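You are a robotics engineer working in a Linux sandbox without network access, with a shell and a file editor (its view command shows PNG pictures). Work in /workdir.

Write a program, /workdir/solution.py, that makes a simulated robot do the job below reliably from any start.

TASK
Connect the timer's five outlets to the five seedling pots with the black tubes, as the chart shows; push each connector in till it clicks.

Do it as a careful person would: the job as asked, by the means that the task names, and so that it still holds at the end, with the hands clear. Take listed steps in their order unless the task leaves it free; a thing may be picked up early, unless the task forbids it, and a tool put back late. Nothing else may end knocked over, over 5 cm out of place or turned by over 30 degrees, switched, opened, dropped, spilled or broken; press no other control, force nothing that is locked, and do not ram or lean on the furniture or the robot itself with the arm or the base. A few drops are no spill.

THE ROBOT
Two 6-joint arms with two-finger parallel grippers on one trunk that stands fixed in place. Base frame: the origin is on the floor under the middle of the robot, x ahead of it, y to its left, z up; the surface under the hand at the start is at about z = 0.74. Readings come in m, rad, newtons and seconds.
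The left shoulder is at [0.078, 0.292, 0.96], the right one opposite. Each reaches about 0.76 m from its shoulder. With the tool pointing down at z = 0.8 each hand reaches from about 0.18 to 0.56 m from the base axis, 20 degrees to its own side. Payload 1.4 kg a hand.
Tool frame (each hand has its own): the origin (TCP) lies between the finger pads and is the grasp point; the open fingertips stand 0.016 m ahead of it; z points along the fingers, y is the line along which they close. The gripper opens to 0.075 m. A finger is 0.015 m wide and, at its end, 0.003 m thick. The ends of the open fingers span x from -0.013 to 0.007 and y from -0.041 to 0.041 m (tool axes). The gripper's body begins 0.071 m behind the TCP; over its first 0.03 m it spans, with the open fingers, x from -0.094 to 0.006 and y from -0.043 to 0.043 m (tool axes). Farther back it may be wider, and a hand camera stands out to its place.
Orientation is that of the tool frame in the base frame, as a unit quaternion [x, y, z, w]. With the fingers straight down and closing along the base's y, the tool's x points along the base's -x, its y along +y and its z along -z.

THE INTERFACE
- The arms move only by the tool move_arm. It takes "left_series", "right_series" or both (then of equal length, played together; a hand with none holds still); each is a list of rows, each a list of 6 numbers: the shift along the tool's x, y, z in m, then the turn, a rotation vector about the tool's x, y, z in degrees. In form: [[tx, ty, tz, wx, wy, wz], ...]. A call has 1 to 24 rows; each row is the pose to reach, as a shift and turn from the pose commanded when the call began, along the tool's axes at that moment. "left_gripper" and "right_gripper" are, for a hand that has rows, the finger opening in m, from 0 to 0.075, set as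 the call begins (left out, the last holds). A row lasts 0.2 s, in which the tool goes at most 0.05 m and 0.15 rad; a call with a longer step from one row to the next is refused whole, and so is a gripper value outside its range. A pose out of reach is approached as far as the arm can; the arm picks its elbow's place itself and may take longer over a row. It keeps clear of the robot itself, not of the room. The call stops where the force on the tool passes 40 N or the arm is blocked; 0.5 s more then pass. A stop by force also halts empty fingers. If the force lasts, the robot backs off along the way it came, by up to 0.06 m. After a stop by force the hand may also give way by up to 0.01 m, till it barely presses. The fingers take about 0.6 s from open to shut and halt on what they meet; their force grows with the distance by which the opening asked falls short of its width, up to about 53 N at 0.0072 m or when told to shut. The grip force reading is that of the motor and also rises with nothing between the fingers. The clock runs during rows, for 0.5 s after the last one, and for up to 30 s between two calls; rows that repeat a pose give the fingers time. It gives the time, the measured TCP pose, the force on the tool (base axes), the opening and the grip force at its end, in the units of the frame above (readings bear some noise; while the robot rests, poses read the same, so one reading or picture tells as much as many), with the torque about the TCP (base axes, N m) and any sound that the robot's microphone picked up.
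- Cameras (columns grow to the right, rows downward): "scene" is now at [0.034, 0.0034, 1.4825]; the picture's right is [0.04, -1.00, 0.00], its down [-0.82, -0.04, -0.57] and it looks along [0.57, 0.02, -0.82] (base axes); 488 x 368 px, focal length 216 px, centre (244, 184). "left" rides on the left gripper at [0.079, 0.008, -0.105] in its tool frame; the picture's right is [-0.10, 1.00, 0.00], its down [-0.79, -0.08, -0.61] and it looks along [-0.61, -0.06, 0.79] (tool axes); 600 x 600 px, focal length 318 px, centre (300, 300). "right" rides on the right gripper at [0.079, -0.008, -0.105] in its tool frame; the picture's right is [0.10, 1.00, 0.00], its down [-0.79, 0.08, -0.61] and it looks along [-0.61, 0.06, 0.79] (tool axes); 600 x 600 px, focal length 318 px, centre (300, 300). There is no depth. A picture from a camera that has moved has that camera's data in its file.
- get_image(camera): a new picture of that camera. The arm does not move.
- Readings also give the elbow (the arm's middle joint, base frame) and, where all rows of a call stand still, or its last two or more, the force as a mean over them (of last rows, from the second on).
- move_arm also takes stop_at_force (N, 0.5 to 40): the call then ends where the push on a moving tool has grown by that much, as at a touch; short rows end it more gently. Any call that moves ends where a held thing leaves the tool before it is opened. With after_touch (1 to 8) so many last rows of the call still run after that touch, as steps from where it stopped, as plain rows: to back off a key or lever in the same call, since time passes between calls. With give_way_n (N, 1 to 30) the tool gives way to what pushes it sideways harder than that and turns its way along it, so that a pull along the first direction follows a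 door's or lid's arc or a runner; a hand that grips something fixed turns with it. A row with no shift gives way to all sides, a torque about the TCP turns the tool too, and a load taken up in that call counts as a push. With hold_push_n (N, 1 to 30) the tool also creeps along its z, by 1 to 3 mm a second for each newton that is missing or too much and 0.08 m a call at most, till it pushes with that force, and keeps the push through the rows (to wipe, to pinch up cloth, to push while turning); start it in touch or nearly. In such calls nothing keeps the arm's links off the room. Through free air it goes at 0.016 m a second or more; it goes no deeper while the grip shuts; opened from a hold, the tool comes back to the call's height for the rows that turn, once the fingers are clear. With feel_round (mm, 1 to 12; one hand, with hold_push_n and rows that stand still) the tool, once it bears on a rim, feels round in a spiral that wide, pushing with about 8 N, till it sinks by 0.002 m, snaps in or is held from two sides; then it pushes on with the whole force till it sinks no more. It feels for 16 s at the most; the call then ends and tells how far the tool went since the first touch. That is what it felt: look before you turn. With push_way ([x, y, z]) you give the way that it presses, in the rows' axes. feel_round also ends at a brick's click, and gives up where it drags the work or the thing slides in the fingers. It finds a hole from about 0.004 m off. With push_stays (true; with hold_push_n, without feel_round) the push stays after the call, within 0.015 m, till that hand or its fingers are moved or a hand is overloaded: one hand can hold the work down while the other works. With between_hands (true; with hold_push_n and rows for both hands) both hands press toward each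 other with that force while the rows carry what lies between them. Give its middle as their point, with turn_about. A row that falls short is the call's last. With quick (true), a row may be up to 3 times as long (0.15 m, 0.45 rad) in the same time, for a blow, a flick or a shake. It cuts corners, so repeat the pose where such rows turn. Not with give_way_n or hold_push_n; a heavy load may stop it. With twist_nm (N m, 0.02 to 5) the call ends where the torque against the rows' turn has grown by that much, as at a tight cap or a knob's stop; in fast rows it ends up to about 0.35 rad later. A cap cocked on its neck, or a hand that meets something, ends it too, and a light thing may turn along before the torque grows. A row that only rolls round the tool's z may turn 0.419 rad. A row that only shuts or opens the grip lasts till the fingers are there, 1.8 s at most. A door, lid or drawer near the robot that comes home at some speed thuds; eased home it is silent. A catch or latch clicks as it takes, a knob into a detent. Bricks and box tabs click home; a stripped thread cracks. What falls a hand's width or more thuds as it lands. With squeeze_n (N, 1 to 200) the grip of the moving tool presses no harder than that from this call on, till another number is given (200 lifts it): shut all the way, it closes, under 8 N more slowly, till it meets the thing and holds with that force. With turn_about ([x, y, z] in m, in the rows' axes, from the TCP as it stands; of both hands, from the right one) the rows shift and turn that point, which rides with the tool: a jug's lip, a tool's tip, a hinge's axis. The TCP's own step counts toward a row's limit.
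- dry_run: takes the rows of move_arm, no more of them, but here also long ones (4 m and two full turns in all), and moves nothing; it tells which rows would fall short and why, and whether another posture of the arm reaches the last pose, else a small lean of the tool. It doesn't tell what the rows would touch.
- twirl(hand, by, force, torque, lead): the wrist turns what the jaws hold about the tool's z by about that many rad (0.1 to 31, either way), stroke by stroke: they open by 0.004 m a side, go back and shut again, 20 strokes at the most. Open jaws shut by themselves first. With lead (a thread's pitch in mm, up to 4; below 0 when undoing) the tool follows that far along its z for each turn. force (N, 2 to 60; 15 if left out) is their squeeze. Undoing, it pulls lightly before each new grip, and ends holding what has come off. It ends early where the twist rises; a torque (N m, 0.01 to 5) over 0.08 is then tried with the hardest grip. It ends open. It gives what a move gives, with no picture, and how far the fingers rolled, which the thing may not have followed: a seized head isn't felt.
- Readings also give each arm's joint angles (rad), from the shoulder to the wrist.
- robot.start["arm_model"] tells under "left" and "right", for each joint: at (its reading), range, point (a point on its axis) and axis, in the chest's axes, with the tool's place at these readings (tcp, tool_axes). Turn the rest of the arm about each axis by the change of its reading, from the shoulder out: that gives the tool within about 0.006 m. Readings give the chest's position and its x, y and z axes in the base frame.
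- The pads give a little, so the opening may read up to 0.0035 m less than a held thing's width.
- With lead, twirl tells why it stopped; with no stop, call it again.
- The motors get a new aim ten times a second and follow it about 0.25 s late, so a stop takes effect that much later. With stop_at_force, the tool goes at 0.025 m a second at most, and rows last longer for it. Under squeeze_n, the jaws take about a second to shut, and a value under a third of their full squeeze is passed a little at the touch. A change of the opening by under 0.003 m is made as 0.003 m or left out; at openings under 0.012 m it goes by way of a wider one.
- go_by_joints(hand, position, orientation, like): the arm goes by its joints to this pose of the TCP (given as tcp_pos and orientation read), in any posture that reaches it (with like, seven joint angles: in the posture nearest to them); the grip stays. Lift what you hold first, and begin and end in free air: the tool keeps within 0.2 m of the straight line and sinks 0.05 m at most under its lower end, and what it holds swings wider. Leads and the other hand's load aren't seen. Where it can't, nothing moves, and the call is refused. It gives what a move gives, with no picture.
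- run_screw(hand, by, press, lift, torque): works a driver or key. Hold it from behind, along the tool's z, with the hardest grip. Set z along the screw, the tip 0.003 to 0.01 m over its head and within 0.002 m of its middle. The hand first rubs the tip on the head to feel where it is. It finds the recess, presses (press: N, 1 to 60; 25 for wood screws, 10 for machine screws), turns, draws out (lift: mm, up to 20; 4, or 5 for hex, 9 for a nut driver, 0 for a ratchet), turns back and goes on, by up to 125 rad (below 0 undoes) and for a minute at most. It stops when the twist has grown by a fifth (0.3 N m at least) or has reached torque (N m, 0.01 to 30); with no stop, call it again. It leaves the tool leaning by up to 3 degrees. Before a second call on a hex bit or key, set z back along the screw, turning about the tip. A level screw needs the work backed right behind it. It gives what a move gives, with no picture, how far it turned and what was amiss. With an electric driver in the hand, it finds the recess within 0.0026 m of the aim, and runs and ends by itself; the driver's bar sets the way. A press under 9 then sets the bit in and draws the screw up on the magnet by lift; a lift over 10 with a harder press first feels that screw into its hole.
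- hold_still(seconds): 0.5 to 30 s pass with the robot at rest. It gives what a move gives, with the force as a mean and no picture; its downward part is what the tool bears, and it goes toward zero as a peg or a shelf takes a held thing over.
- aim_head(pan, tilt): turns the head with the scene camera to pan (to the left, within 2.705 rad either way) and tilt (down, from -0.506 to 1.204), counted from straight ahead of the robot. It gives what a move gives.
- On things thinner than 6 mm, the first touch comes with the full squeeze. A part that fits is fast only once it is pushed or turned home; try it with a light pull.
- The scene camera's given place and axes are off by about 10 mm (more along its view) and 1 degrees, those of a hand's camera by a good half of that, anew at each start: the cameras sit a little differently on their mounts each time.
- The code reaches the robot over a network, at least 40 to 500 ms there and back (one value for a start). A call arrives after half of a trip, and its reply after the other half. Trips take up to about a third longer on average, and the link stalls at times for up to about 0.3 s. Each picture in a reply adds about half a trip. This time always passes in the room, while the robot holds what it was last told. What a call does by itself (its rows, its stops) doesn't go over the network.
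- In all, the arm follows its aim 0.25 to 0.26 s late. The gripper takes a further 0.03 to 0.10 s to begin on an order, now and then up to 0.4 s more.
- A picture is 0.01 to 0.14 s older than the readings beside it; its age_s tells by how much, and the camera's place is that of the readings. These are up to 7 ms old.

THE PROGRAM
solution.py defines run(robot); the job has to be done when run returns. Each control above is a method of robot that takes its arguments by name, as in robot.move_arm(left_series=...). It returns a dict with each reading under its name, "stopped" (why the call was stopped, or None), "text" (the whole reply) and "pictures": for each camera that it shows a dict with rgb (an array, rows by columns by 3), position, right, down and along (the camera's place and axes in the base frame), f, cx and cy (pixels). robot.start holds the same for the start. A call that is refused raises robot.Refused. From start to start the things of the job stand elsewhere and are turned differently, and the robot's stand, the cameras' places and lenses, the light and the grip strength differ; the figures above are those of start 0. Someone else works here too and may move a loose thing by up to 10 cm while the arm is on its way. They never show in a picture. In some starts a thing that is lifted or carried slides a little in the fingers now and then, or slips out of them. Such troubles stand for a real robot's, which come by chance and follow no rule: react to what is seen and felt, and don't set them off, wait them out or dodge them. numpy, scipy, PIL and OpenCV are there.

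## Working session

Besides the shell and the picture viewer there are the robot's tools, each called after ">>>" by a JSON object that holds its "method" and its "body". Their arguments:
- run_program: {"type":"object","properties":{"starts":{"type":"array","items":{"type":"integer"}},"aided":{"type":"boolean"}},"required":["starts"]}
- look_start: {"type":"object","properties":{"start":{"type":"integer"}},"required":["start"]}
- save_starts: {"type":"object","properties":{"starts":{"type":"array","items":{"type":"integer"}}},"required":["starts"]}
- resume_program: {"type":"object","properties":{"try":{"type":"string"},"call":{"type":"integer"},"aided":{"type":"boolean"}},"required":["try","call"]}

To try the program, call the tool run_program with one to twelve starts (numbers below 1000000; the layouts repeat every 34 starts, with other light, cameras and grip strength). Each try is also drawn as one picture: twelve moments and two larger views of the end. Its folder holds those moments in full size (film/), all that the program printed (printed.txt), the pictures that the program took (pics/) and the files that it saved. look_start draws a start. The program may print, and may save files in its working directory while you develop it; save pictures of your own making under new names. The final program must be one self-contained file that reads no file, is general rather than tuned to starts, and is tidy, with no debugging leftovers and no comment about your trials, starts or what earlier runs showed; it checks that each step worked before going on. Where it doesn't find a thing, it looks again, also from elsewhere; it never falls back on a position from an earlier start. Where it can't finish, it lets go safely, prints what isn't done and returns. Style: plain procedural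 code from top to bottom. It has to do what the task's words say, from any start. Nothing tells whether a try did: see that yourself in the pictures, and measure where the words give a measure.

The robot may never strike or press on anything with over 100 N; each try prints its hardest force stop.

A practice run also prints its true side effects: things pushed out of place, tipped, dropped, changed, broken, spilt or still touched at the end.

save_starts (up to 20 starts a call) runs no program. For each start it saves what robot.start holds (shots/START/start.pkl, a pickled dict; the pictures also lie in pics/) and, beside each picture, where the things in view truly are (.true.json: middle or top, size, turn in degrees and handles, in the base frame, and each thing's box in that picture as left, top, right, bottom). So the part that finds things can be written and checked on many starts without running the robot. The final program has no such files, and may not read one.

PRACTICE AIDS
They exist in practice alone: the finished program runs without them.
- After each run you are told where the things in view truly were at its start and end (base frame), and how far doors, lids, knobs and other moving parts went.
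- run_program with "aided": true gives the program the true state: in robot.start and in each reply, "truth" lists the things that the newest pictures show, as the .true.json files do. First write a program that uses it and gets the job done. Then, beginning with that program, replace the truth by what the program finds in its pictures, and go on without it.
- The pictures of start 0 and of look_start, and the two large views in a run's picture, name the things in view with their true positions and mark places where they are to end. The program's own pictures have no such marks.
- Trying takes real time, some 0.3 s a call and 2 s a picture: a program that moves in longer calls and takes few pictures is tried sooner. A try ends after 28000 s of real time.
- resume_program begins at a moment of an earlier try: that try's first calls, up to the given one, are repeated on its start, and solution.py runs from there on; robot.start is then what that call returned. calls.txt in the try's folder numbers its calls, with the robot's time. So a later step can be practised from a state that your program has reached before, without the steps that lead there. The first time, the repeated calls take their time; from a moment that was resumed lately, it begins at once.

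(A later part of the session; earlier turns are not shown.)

>>> {"method": "run_program", "body": {"starts": [408,410,412,413,418,419,421,422,424,425,426,430], "aided": false}}

```text
start 408: the program ran to its end; ended at 891 s after 474 calls; force stops 0; side effects: none; picture: runs/047_start408/film.png
truly, at the start (base frame, m): drip tube middle [0.295, 0.009, 0.743]; tube connector middle [0.294, 0.263, 0.746], turned 0.0 degrees; tube connector middle [0.295, -0.245, 0.746], turned -180.0 degrees; drip tube middle [0.336, 0.051, 0.743]; tube connector middle [0.34, 0.305, 0.746], turned -1.0 degrees; tube connector middle [0.332, -0.203, 0.746], turned 179.0 degrees; drip tube middle [0.381, 0.158, 0.744]; tube connector middle [0.384, 0.411, 0.746], turned 2.0 degrees; tube connector middle [0.379, -0.096, 0.746], turned -177.0 degrees; drip tube middle [0.391, 0.062, 0.743]; tube connector middle [0.355, 0.313, 0.746], turned 10.0 degrees; tube connector middle [0.408, -0.191, 0.746], turned -177.0 degrees; drip tube middle [0.462, 0.082, 0.743]; tube connector middle [0.445, 0.336, 0.746], turned 4.0 degrees; tube connector middle [0.479, -0.171, 0.746], turned -176.0 degrees
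truly, at the end (base frame, m): drip tube middle [0.368, 0.243, 0.773]; tube connector middle [0.492, 0.126, 0.776], turned -90.0 degrees; tube connector middle [0.492, 0.34, 0.808], turned -90.0 degrees; drip tube middle [0.374, -0.12, 0.77]; tube connector middle [0.492, -0.245, 0.808], turned -90.0 degrees; tube connector middle [0.492, 0.018, 0.776], turned -90.0 degrees; drip tube middle [0.368, 0.165, 0.765]; tube connector middle [0.492, 0.054, 0.775], turned -90.0 degrees; tube connector middle [0.492, 0.255, 0.808], turned -90.0 degrees; drip tube middle [0.374, -0.048, 0.767]; tube connector middle [0.492, -0.16, 0.808], turned -90.0 degrees; tube connector middle [0.492, 0.09, 0.776], turned -90.0 degrees; drip tube middle [0.378, 0.038, 0.761]; tube connector middle [0.492, 0.162, 0.776], turned -90.0 degrees; tube connector middle [0.492, -0.075, 0.808], turned -90.0 degrees; brown sampler box lid flap middle [0.445, 0.613, 0.741], turned to -0.0 degrees (shut 90.0, open 0.0)
truly, parts that move: brown sampler box lid flap turns from 90 (shut) to 0 (open) degrees: 0 at the start, 0 to 0 on the way, -0 at the end; brown sampler box lid turns from 90 (shut) to 0 (open) degrees: 0 at the start, 0 to 0 on the way, 0 at the end
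A connector has slipped out of the right hand.
All five outlets are connected as the chart shows.

start 410: the program ran to its end; ended at 959 s after 502 calls; force stops 0; side effects: none; picture: runs/047_start410/film.png
truly, at the start (base frame, m): drip tube middle [0.231, -0.133, 0.743]; tube connector middle [0.24, 0.121, 0.746], turned -2.0 degrees; tube connector middle [0.221, -0.386, 0.746], turned 178.0 degrees; drip tube middle [0.287, 0.022, 0.744]; tube connector middle [0.301, 0.274, 0.746], turned 6.0 degrees; tube connector middle [0.275, -0.229, 0.746], turned -174.0 degrees; drip tube middle [0.29, -0.051, 0.743]; tube connector middle [0.28, 0.203, 0.746], turned 0.0 degrees; tube connector middle [0.303, -0.304, 0.746], turned -177.0 degrees; drip tube middle [0.351, -0.069, 0.743]; tube connector middle [0.343, 0.185, 0.746], turned 2.0 degrees; tube connector middle [0.359, -0.323, 0.746], turned -178.0 degrees; drip tube middle [0.43, -0.029, 0.743]; tube connector middle [0.432, 0.225, 0.746], turned -1.0 degrees; tube connector middle [0.428, -0.283, 0.746], turned 179.0 degrees; brown sampler box lid flap middle [0.395, 0.463, 0.741], turned to 0.0 degrees (shut 90.0, open 0.0)
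truly, at the end (base frame, m): drip tube middle [0.324, -0.195, 0.768]; tube connector middle [0.442, -0.31, 0.808], turned -90.0 degrees; tube connector middle [0.442, -0.06, 0.776], turned -89.0 degrees; drip tube middle [0.318, 0.094, 0.769]; tube connector middle [0.442, -0.024, 0.775], turned -91.0 degrees; tube connector middle [0.442, 0.19, 0.808], turned -91.0 degrees; drip tube middle [0.324, -0.272, 0.771]; tube connector middle [0.442, -0.395, 0.808], turned -90.0 degrees; tube connector middle [0.442, -0.132, 0.776], turned -90.0 degrees; drip tube middle [0.325, -0.128, 0.766]; tube connector middle [0.442, -0.225, 0.808], turned -90.0 degrees; tube connector middle [0.442, 0.012, 0.776], turned -91.0 degrees; drip tube middle [0.32, 0.02, 0.764]; tube connector middle [0.442, -0.096, 0.775], turned -90.0 degrees; tube connector middle [0.442, 0.105, 0.808], turned -92.0 degrees; brown sampler box right lid wing middle [0.299, 0.561, 0.742], turned to 0.0 degrees (shut 90.0, open 0.0)
truly, parts that move: brown sampler box lid flap turns from 90 (shut) to 0 (open) degrees: 0 at the start, 0 to 0 on the way, -0 at the end; brown sampler box right lid wing turns from 90 (shut) to 0 (open) degrees: 0 at the start, 0 to 0 on the way, 0 at the end; brown sampler box lid turns from 90 (shut) to 0 (open) degrees: 0 at the start, 0 to 0 on the way, 0 at the end; brown sampler box right back ear turns from 90 (shut) to 0 (open) degrees: 0 at the start, 0 to 0 on the way, 0 at the end; brown sampler box back wall turns from 90 (shut) to 0 (open) degrees: -0 at the start, -0 to -0 on the way, 0 at the end; brown sampler box left lid wing turns from 90 (shut) to 0 (open) degrees: 0 at the start, 0 to 0 on the way, 0 at the end; brown sampler box right side turns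 from 90 (shut) to 0 (open) degrees: 0 at the start, 0 to 0 on the way, 0 at the end; brown sampler box left back ear turns from 90 (shut) to 0 (open) degrees: 0 at the start, 0 to 0 on the way, 0 at the end
All five outlets are connected as the chart shows.

start 412: the program ran to its end; ended at 848 s after 449 calls; force stops 0; side effects: none; picture: runs/047_start412/film.png
truly, at the start (base frame, m): drip tube middle [0.289, -0.028, 0.743]; tube connector middle [0.277, 0.226, 0.746], turned 3.0 degrees; tube connector middle [0.3, -0.282, 0.746], turned -177.0 degrees; drip tube middle [0.375, 0.052, 0.743]; tube connector middle [0.361, 0.305, 0.746], turned 5.0 degrees; tube connector middle [0.405, -0.2, 0.746], turned -168.0 degrees; drip tube middle [0.367, -0.063, 0.744]; tube connector middle [0.383, 0.189, 0.747], turned -9.0 degrees; tube connector middle [0.385, -0.315, 0.746], turned -170.0 degrees; drip tube middle [0.441, -0.134, 0.743]; tube connector middle [0.429, 0.12, 0.746], turned 3.0 degrees; tube connector middle [0.454, -0.387, 0.746], turned -177.0 degrees; drip tube middle [0.468, -0.042, 0.743]; tube connector middle [0.455, 0.211, 0.746], turned 3.0 degrees; brown sampler box lid flap middle [0.445, 0.513, 0.741], turned to 0.0 degrees (shut 90.0, open 0.0); brown sampler box right lid wing middle [0.349, 0.611, 0.741], turned to 0.0 degrees (shut 90.0, open 0.0)
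truly, at the end (base frame, m): drip tube middle [0.415, 0.158, 0.764]; tube connector middle [0.492, 0.026, 0.776], turned -91.0 degrees; tube connector middle [0.492, 0.24, 0.809], turned -90.0 degrees; drip tube middle [0.373, -0.144, 0.768]; tube connector middle [0.492, -0.26, 0.808], turned -90.0 degrees; tube connector middle [0.492, -0.01, 0.776], turned -90.0 degrees; drip tube middle [0.374, -0.223, 0.772]; tube connector middle [0.492, -0.345, 0.808], turned -90.0 degrees; tube connector middle [0.492, -0.082, 0.776], turned -90.0 degrees; drip tube middle [0.375, -0.075, 0.765]; tube connector middle [0.492, -0.175, 0.807], turned -90.0 degrees; tube connector middle [0.492, 0.062, 0.776], turned -92.0 degrees; drip tube middle [0.416, 0.084, 0.772]; tube connector middle [0.492, -0.046, 0.776], turned -90.0 degrees; tube connector middle [0.492, 0.155, 0.808], turned -91.0 degrees; brown sampler box right lid wing middle [0.349, 0.611, 0.742], turned to 0.0 degrees (shut 90.0, open 0.0)
truly, parts that move: brown sampler box lid flap turns from 90 (shut) to 0 (open) degrees: 0 at the start, 0 to 0 on the way, -0 at the end; brown sampler box right lid wing turns from 90 (shut) to 0 (open) degrees: 0 at the start, 0 to 0 on the way, 0 at the end; brown sampler box back wall turns from 90 (shut) to 0 (open) degrees: -0 at the start, -0 to -0 on the way, 0 at the end
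All five outlets are connected as the chart shows.

start 413: the program ran to its end; ended at 738 s after 463 calls; force stops 0; side effects: none; picture: runs/047_start413/film.png
truly, at the start (base frame, m): drip tube middle [0.282, -0.029, 0.743]; tube connector middle [0.282, 0.225, 0.746], turned 0.0 degrees; tube connector middle [0.282, -0.283, 0.746], turned 180.0 degrees; drip tube middle [0.315, -0.105, 0.743]; tube connector middle [0.308, 0.149, 0.746], turned 2.0 degrees; tube connector middle [0.322, -0.359, 0.746], turned -179.0 degrees; drip tube middle [0.417, -0.188, 0.743]; tube connector middle [0.386, 0.062, 0.746], turned 1.0 degrees; tube connector middle [0.446, -0.44, 0.746], turned -176.0 degrees; drip tube middle [0.362, -0.086, 0.744]; tube connector middle [0.366, 0.167, 0.746], turned 0.0 degrees; tube connector middle [0.379, -0.339, 0.747], turned -170.0 degrees; drip tube middle [0.417, -0.149, 0.745]; tube connector middle [0.456, 0.1, 0.746], turned -1.0 degrees; tube connector middle [0.354, -0.394, 0.747], turned 176.0 degrees; brown sampler box lid flap middle [0.445, 0.463, 0.741], turned to 0.0 degrees (shut 90.0, open 0.0)
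truly, at the end (base frame, m): drip tube middle [0.368, 0.094, 0.769]; tube connector middle [0.492, -0.024, 0.775], turned -90.0 degrees; tube connector middle [0.492, 0.19, 0.808], turned -91.0 degrees; drip tube middle [0.373, -0.121, 0.766]; tube connector middle [0.492, -0.225, 0.808], turned -90.0 degrees; tube connector middle [0.492, 0.012, 0.776], turned -91.0 degrees; drip tube middle [0.371, 0.021, 0.764]; tube connector middle [0.492, 0.105, 0.808], turned -90.0 degrees; tube connector middle [0.492, -0.096, 0.776], turned -90.0 degrees; drip tube middle [0.374, -0.271, 0.772]; tube connector middle [0.492, -0.395, 0.808], turned -90.0 degrees; tube connector middle [0.492, -0.132, 0.776], turned -90.0 degrees; drip tube middle [0.374, -0.198, 0.771]; tube connector middle [0.492, -0.06, 0.776], turned -89.0 degrees; brown sampler box right lid wing middle [0.349, 0.561, 0.741], turned to 0.0 degrees (shut 90.0, open 0.0); brown sampler box lid flap middle [0.445, 0.463, 0.741], turned to -0.0 degrees (shut 90.0, open 0.0)
truly, parts that move: brown sampler box lid flap turns from 90 (shut) to 0 (open) degrees: 0 at the start, 0 to 0 on the way, -0 at the end; brown sampler box right lid wing turns from 90 (shut) to 0 (open) degrees: 0 at the start, 0 to 0 on the way, 0 at the end; brown sampler box lid turns from 90 (shut) to 0 (open) degrees: 0 at the start, 0 to 0 on the way, 0 at the end; brown sampler box right back ear turns from 90 (shut) to 0 (open) degrees: 0 at the start, 0 to 0 on the way, 0 at the end; brown sampler box back wall turns from 90 (shut) to 0 (open) degrees: -0 at the start, -0 to -0 on the way, -0 at the end
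All five outlets are connected as the chart shows.

start 418: the program ran to its end; ended at 906 s after 483 calls; force stops 0; side effects: none; picture: runs/047_start418/film.png
truly, at the start (base frame, m): drip tube middle [0.222, -0.113, 0.743]; tube connector middle [0.218, 0.141, 0.746], turned 1.0 degrees; tube connector middle [0.225, -0.367, 0.746], turned -179.0 degrees; drip tube middle [0.376, 0.01, 0.743]; tube connector middle [0.341, 0.261, 0.746], turned 9.0 degrees; tube connector middle [0.402, -0.243, 0.746], turned -175.0 degrees; drip tube middle [0.283, -0.133, 0.743]; tube connector middle [0.26, 0.12, 0.746], turned 5.0 degrees; tube connector middle [0.306, -0.386, 0.746], turned -175.0 degrees; drip tube middle [0.356, -0.054, 0.743]; tube connector middle [0.341, 0.2, 0.746], turned 3.0 degrees; tube connector middle [0.371, -0.307, 0.746], turned -177.0 degrees; drip tube middle [0.41, -0.09, 0.743]; tube connector middle [0.392, 0.164, 0.746], turned 4.0 degrees; tube connector middle [0.428, -0.343, 0.746], turned -176.0 degrees; brown sampler box lid flap middle [0.395, 0.463, 0.741], turned to 0.0 degrees (shut 90.0, open 0.0)
truly, at the end (base frame, m): drip tube middle [0.324, -0.119, 0.766]; tube connector middle [0.442, -0.225, 0.808], turned -90.0 degrees; tube connector middle [0.442, 0.012, 0.776], turned -90.0 degrees; drip tube middle [0.319, 0.02, 0.764]; tube connector middle [0.442, -0.096, 0.775], turned -91.0 degrees; tube connector middle [0.442, 0.105, 0.808], turned -91.0 degrees; drip tube middle [0.324, -0.271, 0.772]; tube connector middle [0.442, -0.395, 0.808], turned -90.0 degrees; tube connector middle [0.442, -0.132, 0.776], turned -90.0 degrees; drip tube middle [0.324, -0.197, 0.768];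 tube connector middle [0.442, -0.31, 0.808], turned -90.0 degrees; tube connector middle [0.442, -0.06, 0.776], turned -90.0 degrees; drip tube middle [0.319, 0.093, 0.771]; tube connector middle [0.442, -0.024, 0.775], turned -95.0 degrees; tube connector middle [0.442, 0.19, 0.808], turned -90.0 degrees; brown sampler box right lid wing middle [0.299, 0.561, 0.741], turned to 0.0 degrees (shut 90.0, open 0.0)
truly, parts that move: brown sampler box lid flap turns from 90 (shut) to 0 (open) degrees: 0 at the start, 0 to 0 on the way, -0 at the end; brown sampler box right lid wing turns from 90 (shut) to 0 (open) degrees: 0 at the start, 0 to 0 on the way, 0 at the end; brown sampler box lid turns from 90 (shut) to 0 (open) degrees: 0 at the start, 0 to 0 on the way, -0 at the end; brown sampler box right back ear turns from 90 (shut) to 0 (open) degrees: 0 at the start, 0 to 0 on the way, 0 at the end; brown sampler box back wall turns from 90 (shut) to 0 (open) degrees: -0 at the start, -0 to -0 on the way, 0 at the end; brown sampler box left lid wing turns from 90 (shut) to 0 (open) degrees: 0 at the start, 0 to 0 on the way, 0 at the end; brown sampler box left back ear turns from 90 (shut) to 0 (open) degrees: 0 at the start, 0 to 0 on the way, 0 at the end
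All five outlets are connected as the chart shows.

start 419: the program ran to its end; ended at 945 s after 500 calls; force stops 0; side effects: none; picture: runs/047_start419/film.png
truly, at the start (base frame, m): drip tube middle [0.291, -0.15, 0.743]; tube connector middle [0.282, 0.103, 0.746], turned 2.0 degrees; tube connector middle [0.299, -0.404, 0.746], turned -178.0 degrees; drip tube middle [0.319, -0.045, 0.743]; tube connector middle [0.29, 0.208, 0.746], turned 6.0 degrees; tube connector middle [0.347, -0.297, 0.746], turned -174.0 degrees; drip tube middle [0.366, -0.139, 0.743]; tube connector middle [0.355, 0.115, 0.746], turned 3.0 degrees; tube connector middle [0.378, -0.392, 0.746], turned -177.0 degrees; drip tube middle [0.41, -0.104, 0.743]; tube connector middle [0.412, 0.15, 0.746], turned 0.0 degrees; tube connector middle [0.409, -0.358, 0.746], turned 180.0 degrees; drip tube middle [0.457, -0.095, 0.743]; tube connector middle [0.442, 0.158, 0.746], turned 3.0 degrees; tube connector middle [0.471, -0.349, 0.746], turned -177.0 degrees; brown sampler box lid flap middle [0.445, 0.463, 0.741], turned to 0.0 degrees (shut 90.0, open 0.0)
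truly, at the end (base frame, m): drip tube middle [0.374, -0.193, 0.768]; tube connector middle [0.492, -0.31, 0.808], turned -90.0 degrees; tube connector middle [0.492, -0.06, 0.776], turned -90.0 degrees; drip tube middle [0.406, 0.044, 0.762]; tube connector middle [0.492, -0.096, 0.776], turned -91.0 degrees; tube connector middle [0.492, 0.105, 0.808], turned -92.0 degrees; drip tube middle [0.374, -0.273, 0.771]; tube connector middle [0.492, -0.395, 0.808], turned -90.0 degrees; tube connector middle [0.492, -0.132, 0.776], turned -90.0 degrees; drip tube middle [0.369, 0.091, 0.766]; tube connector middle [0.492, -0.024, 0.775], turned -92.0 degrees; tube connector middle [0.492, 0.19, 0.808], turned -90.0 degrees; drip tube middle [0.376, -0.127, 0.763]; tube connector middle [0.492, -0.225, 0.808], turned -90.0 degrees; tube connector middle [0.492, 0.012, 0.775], turned -93.0 degrees; brown sampler box right lid wing middle [0.349, 0.561, 0.741], turned to 0.0 degrees (shut 90.0, open 0.0)
truly, parts that move: brown sampler box lid flap turns from 90 (shut) to 0 (open) degrees: 0 at the start, 0 to 0 on the way, -0 at the end; brown sampler box right lid wing turns from 90 (shut) to 0 (open) degrees: 0 at the start, 0 to 0 on the way, 0 at the end; brown sampler box lid turns from 90 (shut) to 0 (open) degrees: 0 at the start, 0 to 0 on the way, 0 at the end; brown sampler box right back ear turns from 90 (shut) to 0 (open) degrees: 0 at the start, 0 to 0 on the way, 0 at the end; brown sampler box back wall turns from 90 (shut) to 0 (open) degrees: -0 at the start, -0 to -0 on the way, -0 at the end; brown sampler box left back ear turns from 90 (shut) to 0 (open) degrees: 0 at the start, 0 to 0 on the way, 0 at the end
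All five outlets are connected as the chart shows.

start 421: the program ran to its end; ended at 961 s after 456 calls; force stops 0; side effects: none; picture: runs/047_start421/film.png
truly, at the start (base frame, m): drip tube middle [0.24, -0.085, 0.743]; tube connector middle [0.23, 0.169, 0.746], turned 2.0 degrees; tube connector middle [0.25, -0.338, 0.746], turned -178.0 degrees; drip tube middle [0.311, 0.104, 0.743]; tube connector middle [0.367, 0.351, 0.746], turned -6.0 degrees; tube connector middle [0.266, -0.144, 0.746], turned 180.0 degrees; drip tube middle [0.313, 0.09, 0.745]; tube connector middle [0.3, 0.344, 0.746], turned 5.0 degrees; tube connector middle [0.338, -0.162, 0.751], turned -171.0 degrees; drip tube middle [0.358, -0.066, 0.743]; tube connector middle [0.361, 0.185, 0.746], turned 12.0 degrees; tube connector middle [0.338, -0.318, 0.746], turned 180.0 degrees; drip tube middle [0.391, -0.001, 0.746]; tube connector middle [0.325, 0.242, 0.746], turned 19.0 degrees; tube connector middle [0.419, -0.253, 0.746], turned -180.0 degrees
truly, at the end (base frame, m): drip tube middle [0.324, -0.094, 0.767]; tube connector middle [0.442, -0.21, 0.808], turned -90.0 degrees; tube connector middle [0.442, 0.04, 0.776], turned -90.0 degrees; drip tube middle [0.319, 0.123, 0.765]; tube connector middle [0.442, 0.004, 0.776], turned -90.0 degrees; tube connector middle [0.442, 0.205, 0.808], turned -90.0 degrees; drip tube middle [0.318, 0.192, 0.771]; tube connector middle [0.442, 0.076, 0.776], turned -90.0 degrees; tube connector middle [0.442, 0.29, 0.808], turned -90.0 degrees; drip tube middle [0.325, -0.173, 0.77]; tube connector middle [0.442, -0.295, 0.808], turned -90.0 degrees; tube connector middle [0.442, -0.032, 0.776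], turned -90.0 degrees; drip tube middle [0.326, -0.028, 0.765]; tube connector middle [0.442, -0.125, 0.808], turned -90.0 degrees; tube connector middle [0.442, 0.112, 0.776], turned -90.0 degrees; brown sampler box lid flap middle [0.395, 0.563, 0.741], turned to -0.0 degrees (shut 90.0, open 0.0)
truly, parts that move: brown sampler box lid flap turns from 90 (shut) to 0 (open) degrees: 0 at the start, 0 to 0 on the way, -0 at the end; brown sampler box right lid wing turns from 90 (shut) to 0 (open) degrees: 0 at the start, 0 to 0 on the way, 0 at the end; brown sampler box lid turns from 90 (shut) to 0 (open) degrees: 0 at the start, 0 to 0 on the way, 0 at the end; brown sampler box back wall turns from 90 (shut) to 0 (open) degrees: -0 at the start, -0 to -0 on the way, -0 at the end
All five outlets are connected as the chart shows.

start 422: the program ran to its end; ended at 1003 s after 548 calls; force stops 0; side effects: none; picture: runs/047_start422/film.png
truly, at the start (base frame, m): drip tube middle [0.227, 0.046, 0.743]; tube connector middle [0.233, 0.299, 0.746], turned -1.0 degrees; tube connector middle [0.222, -0.208, 0.746], turned 179.0 degrees; drip tube middle [0.301, 0.133, 0.743]; tube connector middle [0.328, 0.386, 0.746], turned -6.0 degrees; tube connector middle [0.273, -0.119, 0.746], turned 174.0 degrees; drip tube middle [0.431, 0.134, 0.743]; tube connector middle [0.432, 0.389, 0.746], turned 0.0 degrees; tube connector middle [0.431, -0.12, 0.746], turned 180.0 degrees; drip tube middle [0.363, 0.168, 0.743]; tube connector middle [0.365, 0.422, 0.746], turned 0.0 degrees; tube connector middle [0.361, -0.086, 0.746], turned 180.0 degrees; drip tube middle [0.411, 0.037, 0.743]; tube connector middle [0.405, 0.29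, 0.746], turned 1.0 degrees; tube connector middle [0.418, -0.217, 0.746], turned -179.0 degrees
truly, at the end (base frame, m): drip tube middle [0.318, 0.243, 0.769]; tube connector middle [0.442, 0.126, 0.775], turned -90.0 degrees; tube connector middle [0.442, 0.34, 0.807], turned -91.0 degrees; drip tube middle [0.323, -0.045, 0.768]; tube connector middle [0.442, -0.16, 0.808], turned -90.0 degrees; tube connector middle [0.442, 0.089, 0.776], turned -88.0 degrees; drip tube middle [0.318, 0.164, 0.765]; tube connector middle [0.442, 0.053, 0.776], turned -87.0 degrees; tube connector middle [0.442, 0.255, 0.808], turned -90.0 degrees; drip tube middle [0.325, -0.122, 0.771]; tube connector middle [0.442, 0.018, 0.776], turned -91.0 degrees; tube connector middle [0.442, -0.245, 0.808], turned -91.0 degrees; drip tube middle [0.326, 0.027, 0.761]; tube connector middle [0.442, 0.162, 0.775], turned -90.0 degrees; tube connector middle [0.442, -0.075, 0.807], turned -90.0 degrees; brown sampler box lid flap middle [0.395, 0.613, 0.741], turned to -0.0 degrees (shut 90.0, open 0.0)
truly, parts that move: brown sampler box lid flap turns from 90 (shut) to 0 (open) degrees: 0 at the start, 0 to 0 on the way, -0 at the end; brown sampler box right lid wing turns from 90 (shut) to 0 (open) degrees: 0 at the start, 0 to 0 on the way, 0 at the end; brown sampler box lid turns from 90 (shut) to 0 (open) degrees: 0 at the start, 0 to 0 on the way, 0 at the end; brown sampler box left lid wing turns from 90 (shut) to 0 (open) degrees: 0 at the start, 0 to 0 on the way, 0 at the end; brown sampler box right back ear turns from 90 (shut) to 0 (open) degrees: 0 at the start, 0 to 0 on the way, 0 at the end; brown sampler box back wall turns from 90 (shut) to 0 (open) degrees: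 -0 at the start, -0 to -0 on the way, -0 at the end
All five outlets are connected as the chart shows.

start 424: the program ran to its end; ended at 782 s after 461 calls; force stops 0; side effects: none; picture: runs/047_start424/film.png
truly, at the start (base frame, m): drip tube middle [0.342, 0.055, 0.743]; tube connector middle [0.329, 0.308, 0.746], turned 3.0 degrees; tube connector middle [0.355, -0.199, 0.746], turned -177.0 degrees; drip tube middle [0.381, -0.039, 0.743]; tube connector middle [0.376, 0.215, 0.746], turned 1.0 degrees; tube connector middle [0.387, -0.293, 0.746], turned -179.0 degrees; drip tube middle [0.465, 0.109, 0.743]; tube connector middle [0.511, 0.358, 0.746], turned -8.0 degrees; tube connector middle [0.415, -0.138, 0.746], turned 175.0 degrees; drip tube middle [0.458, 0.122, 0.744]; tube connector middle [0.457, 0.375, 0.746], turned -3.0 degrees; tube connector middle [0.469, -0.132, 0.746], turned -179.0 degrees; drip tube middle [0.496, 0.01, 0.743]; tube connector middle [0.507, 0.264, 0.746], turned -3.0 degrees; tube connector middle [0.485, -0.244, 0.746], turned 178.0 degrees; brown sampler box right lid wing middle [0.399, 0.711, 0.741], turned to 0.0 degrees (shut 90.0, open 0.0)
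truly, at the end (base frame, m): drip tube middle [0.419, 0.172, 0.767]; tube connector middle [0.542, 0.054, 0.776], turned -90.0 degrees; tube connector middle [0.542, 0.255, 0.808], turned -90.0 degrees; drip tube middle [0.423, -0.12, 0.772]; tube connector middle [0.542, 0.017, 0.776], turned -88.0 degrees; drip tube middle [0.427, 0.02, 0.765]; tube connector middle [0.542, 0.162, 0.776], turned -90.0 degrees; tube connector middle [0.542, -0.075, 0.808], turned -89.0 degrees; drip tube middle [0.418, 0.239, 0.771]; tube connector middle [0.542, 0.126, 0.776], turned -90.0 degrees; tube connector middle [0.542, 0.34, 0.808], turned -90.0 degrees; drip tube middle [0.423, -0.045, 0.767]; tube connector middle [0.542, 0.09, 0.775], turned -92.0 degrees; tube connector middle [0.542, -0.16, 0.808], turned -90.0 degrees; brown sampler box lid flap middle [0.495, 0.613, 0.741], turned to -0.0 degrees (shut 90.0, open 0.0); brown sampler box right lid wing middle [0.399, 0.711, 0.742], turned to 0.0 degrees (shut 90.0, open 0.0)
truly, parts that move: brown sampler box right lid wing turns from 90 (shut) to 0 (open) degrees: 0 at the start, 0 to 0 on the way, 0 at the end; brown sampler box lid flap turns from 90 (shut) to 0 (open) degrees: 0 at the start, 0 to 0 on the way, -0 at the end; brown sampler box lid turns from 90 (shut) to 0 (open) degrees: 0 at the start, 0 to 0 on the way, 0 at the end
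All five outlets are connected as the chart shows.

start 425: the program ran to its end; ended at 955 s after 548 calls; force stops 0; side effects: none; picture: runs/047_start425/film.png
truly, at the start (base frame, m): drip tube middle [0.326, 0.049, 0.743]; tube connector middle [0.354, 0.302, 0.746], turned -6.0 degrees; tube connector middle [0.299, -0.203, 0.746], turned 174.0 degrees; drip tube middle [0.378, -0.119, 0.743]; tube connector middle [0.367, 0.134, 0.746], turned -1.0 degrees; tube connector middle [0.408, -0.371, 0.746], turned -172.0 degrees; drip tube middle [0.492, -0.118, 0.743]; tube connector middle [0.486, 0.136, 0.746], turned 5.0 degrees; tube connector middle [0.478, -0.371, 0.746], turned 175.0 degrees; drip tube middle [0.428, 0.011, 0.744]; tube connector middle [0.436, 0.26, 0.747], turned 167.0 degrees; tube connector middle [0.496, -0.229, 0.746], turned 25.0 degrees; drip tube middle [0.47, -0.06, 0.743]; tube connector middle [0.479, 0.194, 0.746], turned -3.0 degrees; brown sampler box lid flap middle [0.445, 0.513, 0.741], turned to 0.0 degrees (shut 90.0, open 0.0); brown sampler box right lid wing middle [0.349, 0.611, 0.741], turned to 0.0 degrees (shut 90.0, open 0.0)
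truly, at the end (base frame, m): drip tube middle [0.369, 0.144, 0.768]; tube connector middle [0.492, 0.026, 0.776], turned -91.0 degrees; tube connector middle [0.492, 0.24, 0.808], turned -90.0 degrees; drip tube middle [0.373, -0.144, 0.769]; tube connector middle [0.492, -0.26, 0.808], turned -90.0 degrees; tube connector middle [0.492, -0.01, 0.776], turned -90.0 degrees; drip tube middle [0.374, -0.072, 0.765]; tube connector middle [0.492, -0.175, 0.808], turned -90.0 degrees; tube connector middle [0.492, 0.062, 0.776], turned -90.0 degrees; drip tube middle [0.375, 0.084, 0.766]; tube connector middle [0.492, -0.046, 0.775], turned 90.0 degrees; tube connector middle [0.492, 0.155, 0.808], turned 90.0 degrees; drip tube middle [0.375, -0.223, 0.772]; tube connector middle [0.492, -0.082, 0.776], turned -90.0 degrees; brown sampler box right lid wing middle [0.349, 0.611, 0.742], turned to -0.0 degrees (shut 90.0, open 0.0); brown sampler box lid flap middle [0.445, 0.513, 0.741], turned to -0.0 degrees (shut 90.0, open 0.0)
truly, parts that move: brown sampler box lid flap turns from 90 (shut) to 0 (open) degrees: 0 at the start, 0 to 0 on the way, -0 at the end; brown sampler box right lid wing turns from 90 (shut) to 0 (open) degrees: 0 at the start, 0 to 0 on the way, -0 at the end; brown sampler box lid turns from 90 (shut) to 0 (open) degrees: 0 at the start, 0 to 0 on the way, -0 at the end; brown sampler box right back ear turns from 90 (shut) to 0 (open) degrees: 0 at the start, 0 to 0 on the way, 0 at the end; brown sampler box back wall turns from 90 (shut) to 0 (open) degrees: -0 at the start, -0 to -0 on the way, 0 at the end; brown sampler box left lid wing turns from 90 (shut) to 0 (open) degrees: 0 at the start, 0 to 0 on the way, -0 at the end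; brown sampler box left back ear turns from 90 (shut) to 0 (open) degrees: 0 at the start, 0 to 0 on the way, 0 at the end
All five outlets are connected as the chart shows.

start 426: the program ran to its end; ended at 898 s after 465 calls; force stops 0; side effects: none; picture: runs/047_start426/film.png
truly, at the start (base frame, m): drip tube middle [0.333, 0.062, 0.743]; tube connector middle [0.344, 0.316, 0.746], turned -3.0 degrees; tube connector middle [0.321, -0.192, 0.746], turned 177.0 degrees; drip tube middle [0.388, 0.175, 0.743]; tube connector middle [0.39, 0.429, 0.746], turned 0.0 degrees; tube connector middle [0.387, -0.079, 0.746], turned 180.0 degrees; drip tube middle [0.425, 0.039, 0.743]; tube connector middle [0.408, 0.293, 0.746], turned 4.0 degrees; tube connector middle [0.442, -0.214, 0.746], turned -176.0 degrees; drip tube middle [0.499, 0.225, 0.744]; tube connector middle [0.501, 0.476, 0.746], turned 10.0 degrees; tube connector middle [0.471, -0.026, 0.746], turned 177.0 degrees; drip tube middle [0.494, 0.102, 0.743]; tube connector middle [0.472, 0.355, 0.746], turned 4.0 degrees; tube connector middle [0.504, -0.152, 0.746], turned -177.0 degrees
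truly, at the end (base frame, m): drip tube middle [0.424, 0.005, 0.767]; tube connector middle [0.542, 0.14, 0.776], turned -90.0 degrees; tube connector middle [0.542, -0.11, 0.808], turned -90.0 degrees; drip tube middle [0.417, 0.291, 0.772]; tube connector middle [0.542, 0.176, 0.776], turned -90.0 degrees; tube connector middle [0.542, 0.39, 0.808], turned -90.0 degrees; drip tube middle [0.418, 0.218, 0.767]; tube connector middle [0.542, 0.104, 0.776], turned -90.0 degrees; tube connector middle [0.542, 0.305, 0.808], turned -90.0 degrees; drip tube middle [0.423, 0.085, 0.764]; tube connector middle [0.542, 0.212, 0.776], turned -90.0 degrees; tube connector middle [0.542, -0.025, 0.808], turned -90.0 degrees; drip tube middle [0.424, -0.072, 0.772]; tube connector middle [0.542, 0.068, 0.776], turned -90.0 degrees; tube connector middle [0.542, -0.195, 0.808], turned -90.0 degrees; brown sampler box lid flap middle [0.495, 0.663, 0.741], turned to -0.0 degrees (shut 90.0, open 0.0)
truly, parts that move: brown sampler box lid flap turns from 90 (shut) to 0 (open) degrees: 0 at the start, 0 to 0 on the way, -0 at the end; brown sampler box lid turns from 90 (shut) to 0 (open) degrees: 0 at the start, 0 to 0 on the way, -0 at the end
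All five outlets are connected as the chart shows.

start 430: the program ran to its end; ended at 890 s after 464 calls; force stops 0; side effects: none; picture: runs/047_start430/film.png
truly, at the start (base frame, m): drip tube middle [0.287, -0.185, 0.743]; tube connector middle [0.271, 0.069, 0.746], turned 4.0 degrees; tube connector middle [0.303, -0.438, 0.746], turned -176.0 degrees; drip tube middle [0.397, 0.042, 0.745]; tube connector middle [0.464, 0.287, 0.746], turned -15.0 degrees; tube connector middle [0.339, -0.205, 0.746], turned 169.0 degrees; drip tube middle [0.379, -0.138, 0.743]; tube connector middle [0.357, 0.115, 0.746], turned 10.0 degrees; tube connector middle [0.376, -0.391, 0.746], turned 179.0 degrees; drip tube middle [0.421, -0.055, 0.743]; tube connector middle [0.39, 0.196, 0.746], turned 6.0 degrees; tube connector middle [0.418, -0.307, 0.746], turned 173.0 degrees; drip tube middle [0.443, -0.166, 0.743]; tube connector middle [0.436, 0.088, 0.746], turned 4.0 degrees; tube connector middle [0.449, -0.42, 0.746], turned -179.0 degrees; brown sampler box lid flap middle [0.445, 0.463, 0.741], turned to 0.0 degrees (shut 90.0, open 0.0)
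truly, at the end (base frame, m): drip tube middle [0.374, -0.193, 0.767]; tube connector middle [0.492, -0.31, 0.808], turned -90.0 degrees; tube connector middle [0.492, -0.06, 0.776], turned -90.0 degrees; drip tube middle [0.37, 0.027, 0.766]; tube connector middle [0.492, -0.096, 0.776], turned -90.0 degrees; tube connector middle [0.492, 0.105, 0.808], turned -91.0 degrees; drip tube middle [0.374, -0.271, 0.771]; tube connector middle [0.492, -0.395, 0.808], turned -90.0 degrees; tube connector middle [0.492, -0.132, 0.776], turned -90.0 degrees; drip tube middle [0.368, 0.089, 0.77]; tube connector middle [0.492, -0.024, 0.776], turned -92.0 degrees; tube connector middle [0.492, 0.19, 0.808], turned -90.0 degrees; drip tube middle [0.376, -0.128, 0.765]; tube connector middle [0.492, -0.225, 0.808], turned -90.0 degrees; tube connector middle [0.492, 0.012, 0.776], turned -91.0 degrees; brown sampler box right lid wing middle [0.349, 0.561, 0.741], turned to 0.0 degrees (shut 90.0, open 0.0)
truly, parts that move: brown sampler box lid flap turns from 90 (shut) to 0 (open) degrees: 0 at the start, 0 to 0 on the way, -0 at the end; brown sampler box right lid wing turns from 90 (shut) to 0 (open) degrees: 0 at the start, 0 to 0 on the way, 0 at the end; brown sampler box lid turns from 90 (shut) to 0 (open) degrees: 0 at the start, 0 to 0 on the way, 0 at the end; brown sampler box right back ear turns from 90 (shut) to 0 (open) degrees: 0 at the start, 0 to 0 on the way, 0 at the end; brown sampler box back wall turns from 90 (shut) to 0 (open) degrees: -0 at the start, -0 to -0 on the way, -0 at the end; brown sampler box left lid wing turns from 90 (shut) to 0 (open) degrees: 0 at the start, 0 to 0 on the way, 0 at the end
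A connector has slipped out of the right hand.
All five outlets are connected as the chart shows.
```

```bash
cd /workdir; ls runs/047_start413 runs/047_start413/film | head -40; ls runs/047_start413/pics | tail -6; ls runs/047_start424/pics | tail -6; ls runs/047_start425/pics | tail -6
```

```text
runs/047_start413:
calls.txt
film
film.png
pics
printed.txt
solution.py

runs/047_start413/film:
00_0s.png
01_32s.png
02_58s.png
03_97s.png
04_130s.png
05_190s.png
06_238s.png
07_330s.png
08_411s.png
09_565s.png
10_662s.png
11_738s.png
497_right.json
497_right.png
511_left.json
511_left.png
512_right.json
512_right.png
496_right.json
496_right.png
510_left.json
510_left.png
511_right.json
511_right.png
585_left.json
585_left.png
599_left.json
599_left.png
600_right.json
600_right.png
```

View /workdir/runs/047_start425/film.png

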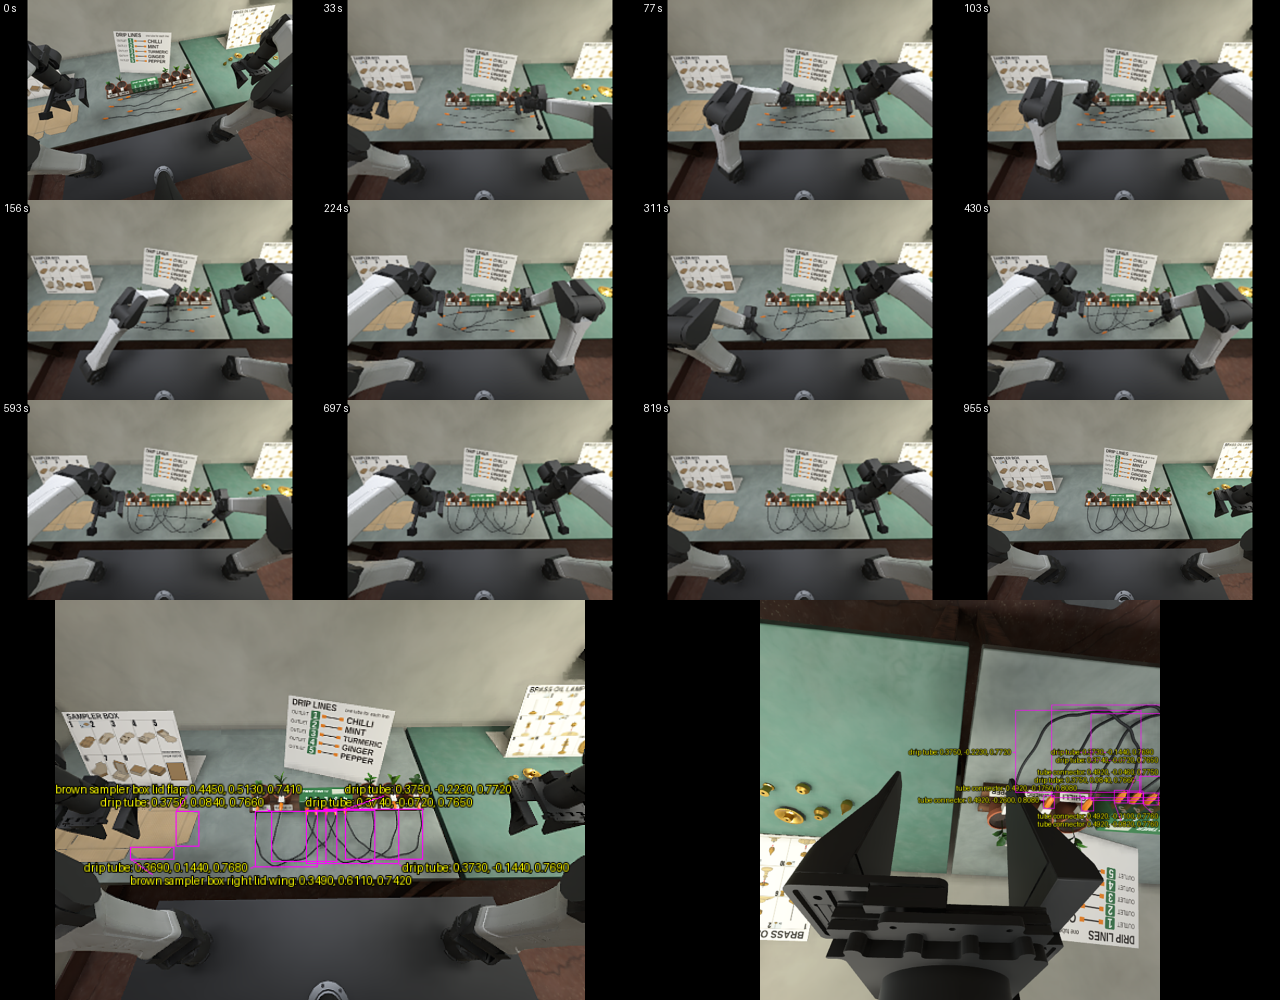

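```bash
cd /workdir && python3 - <<'E'
from PIL import Image
import glob,os
rows=[]
for s in (413,424,425):
    f=sorted(glob.glob(f'runs/047_start{s}/pics/*_right.png'),key=lambda p:int(os.path.basename(p).split('_')[0]))
    print(s,[os.path.basename(p) for p in f[-4:]])
    rows.append(f[-2:])
W=Image.new('RGB',(1800,1200))
for i,r in enumerate(rows):
    for j,p in enumerate(r):
        W.paste(Image.open(p).convert('RGB').rotate(180),(600*i,600*j))
W.save('tmp/a.png')
E
```

```text
413 ['472_right.png', '485_right.png', '497_right.png', '512_right.png']
424 ['471_right.png', '484_right.png', '496_right.png', '511_right.png']
425 ['556_right.png', '568_right.png', '583_right.png', '600_right.png']
```

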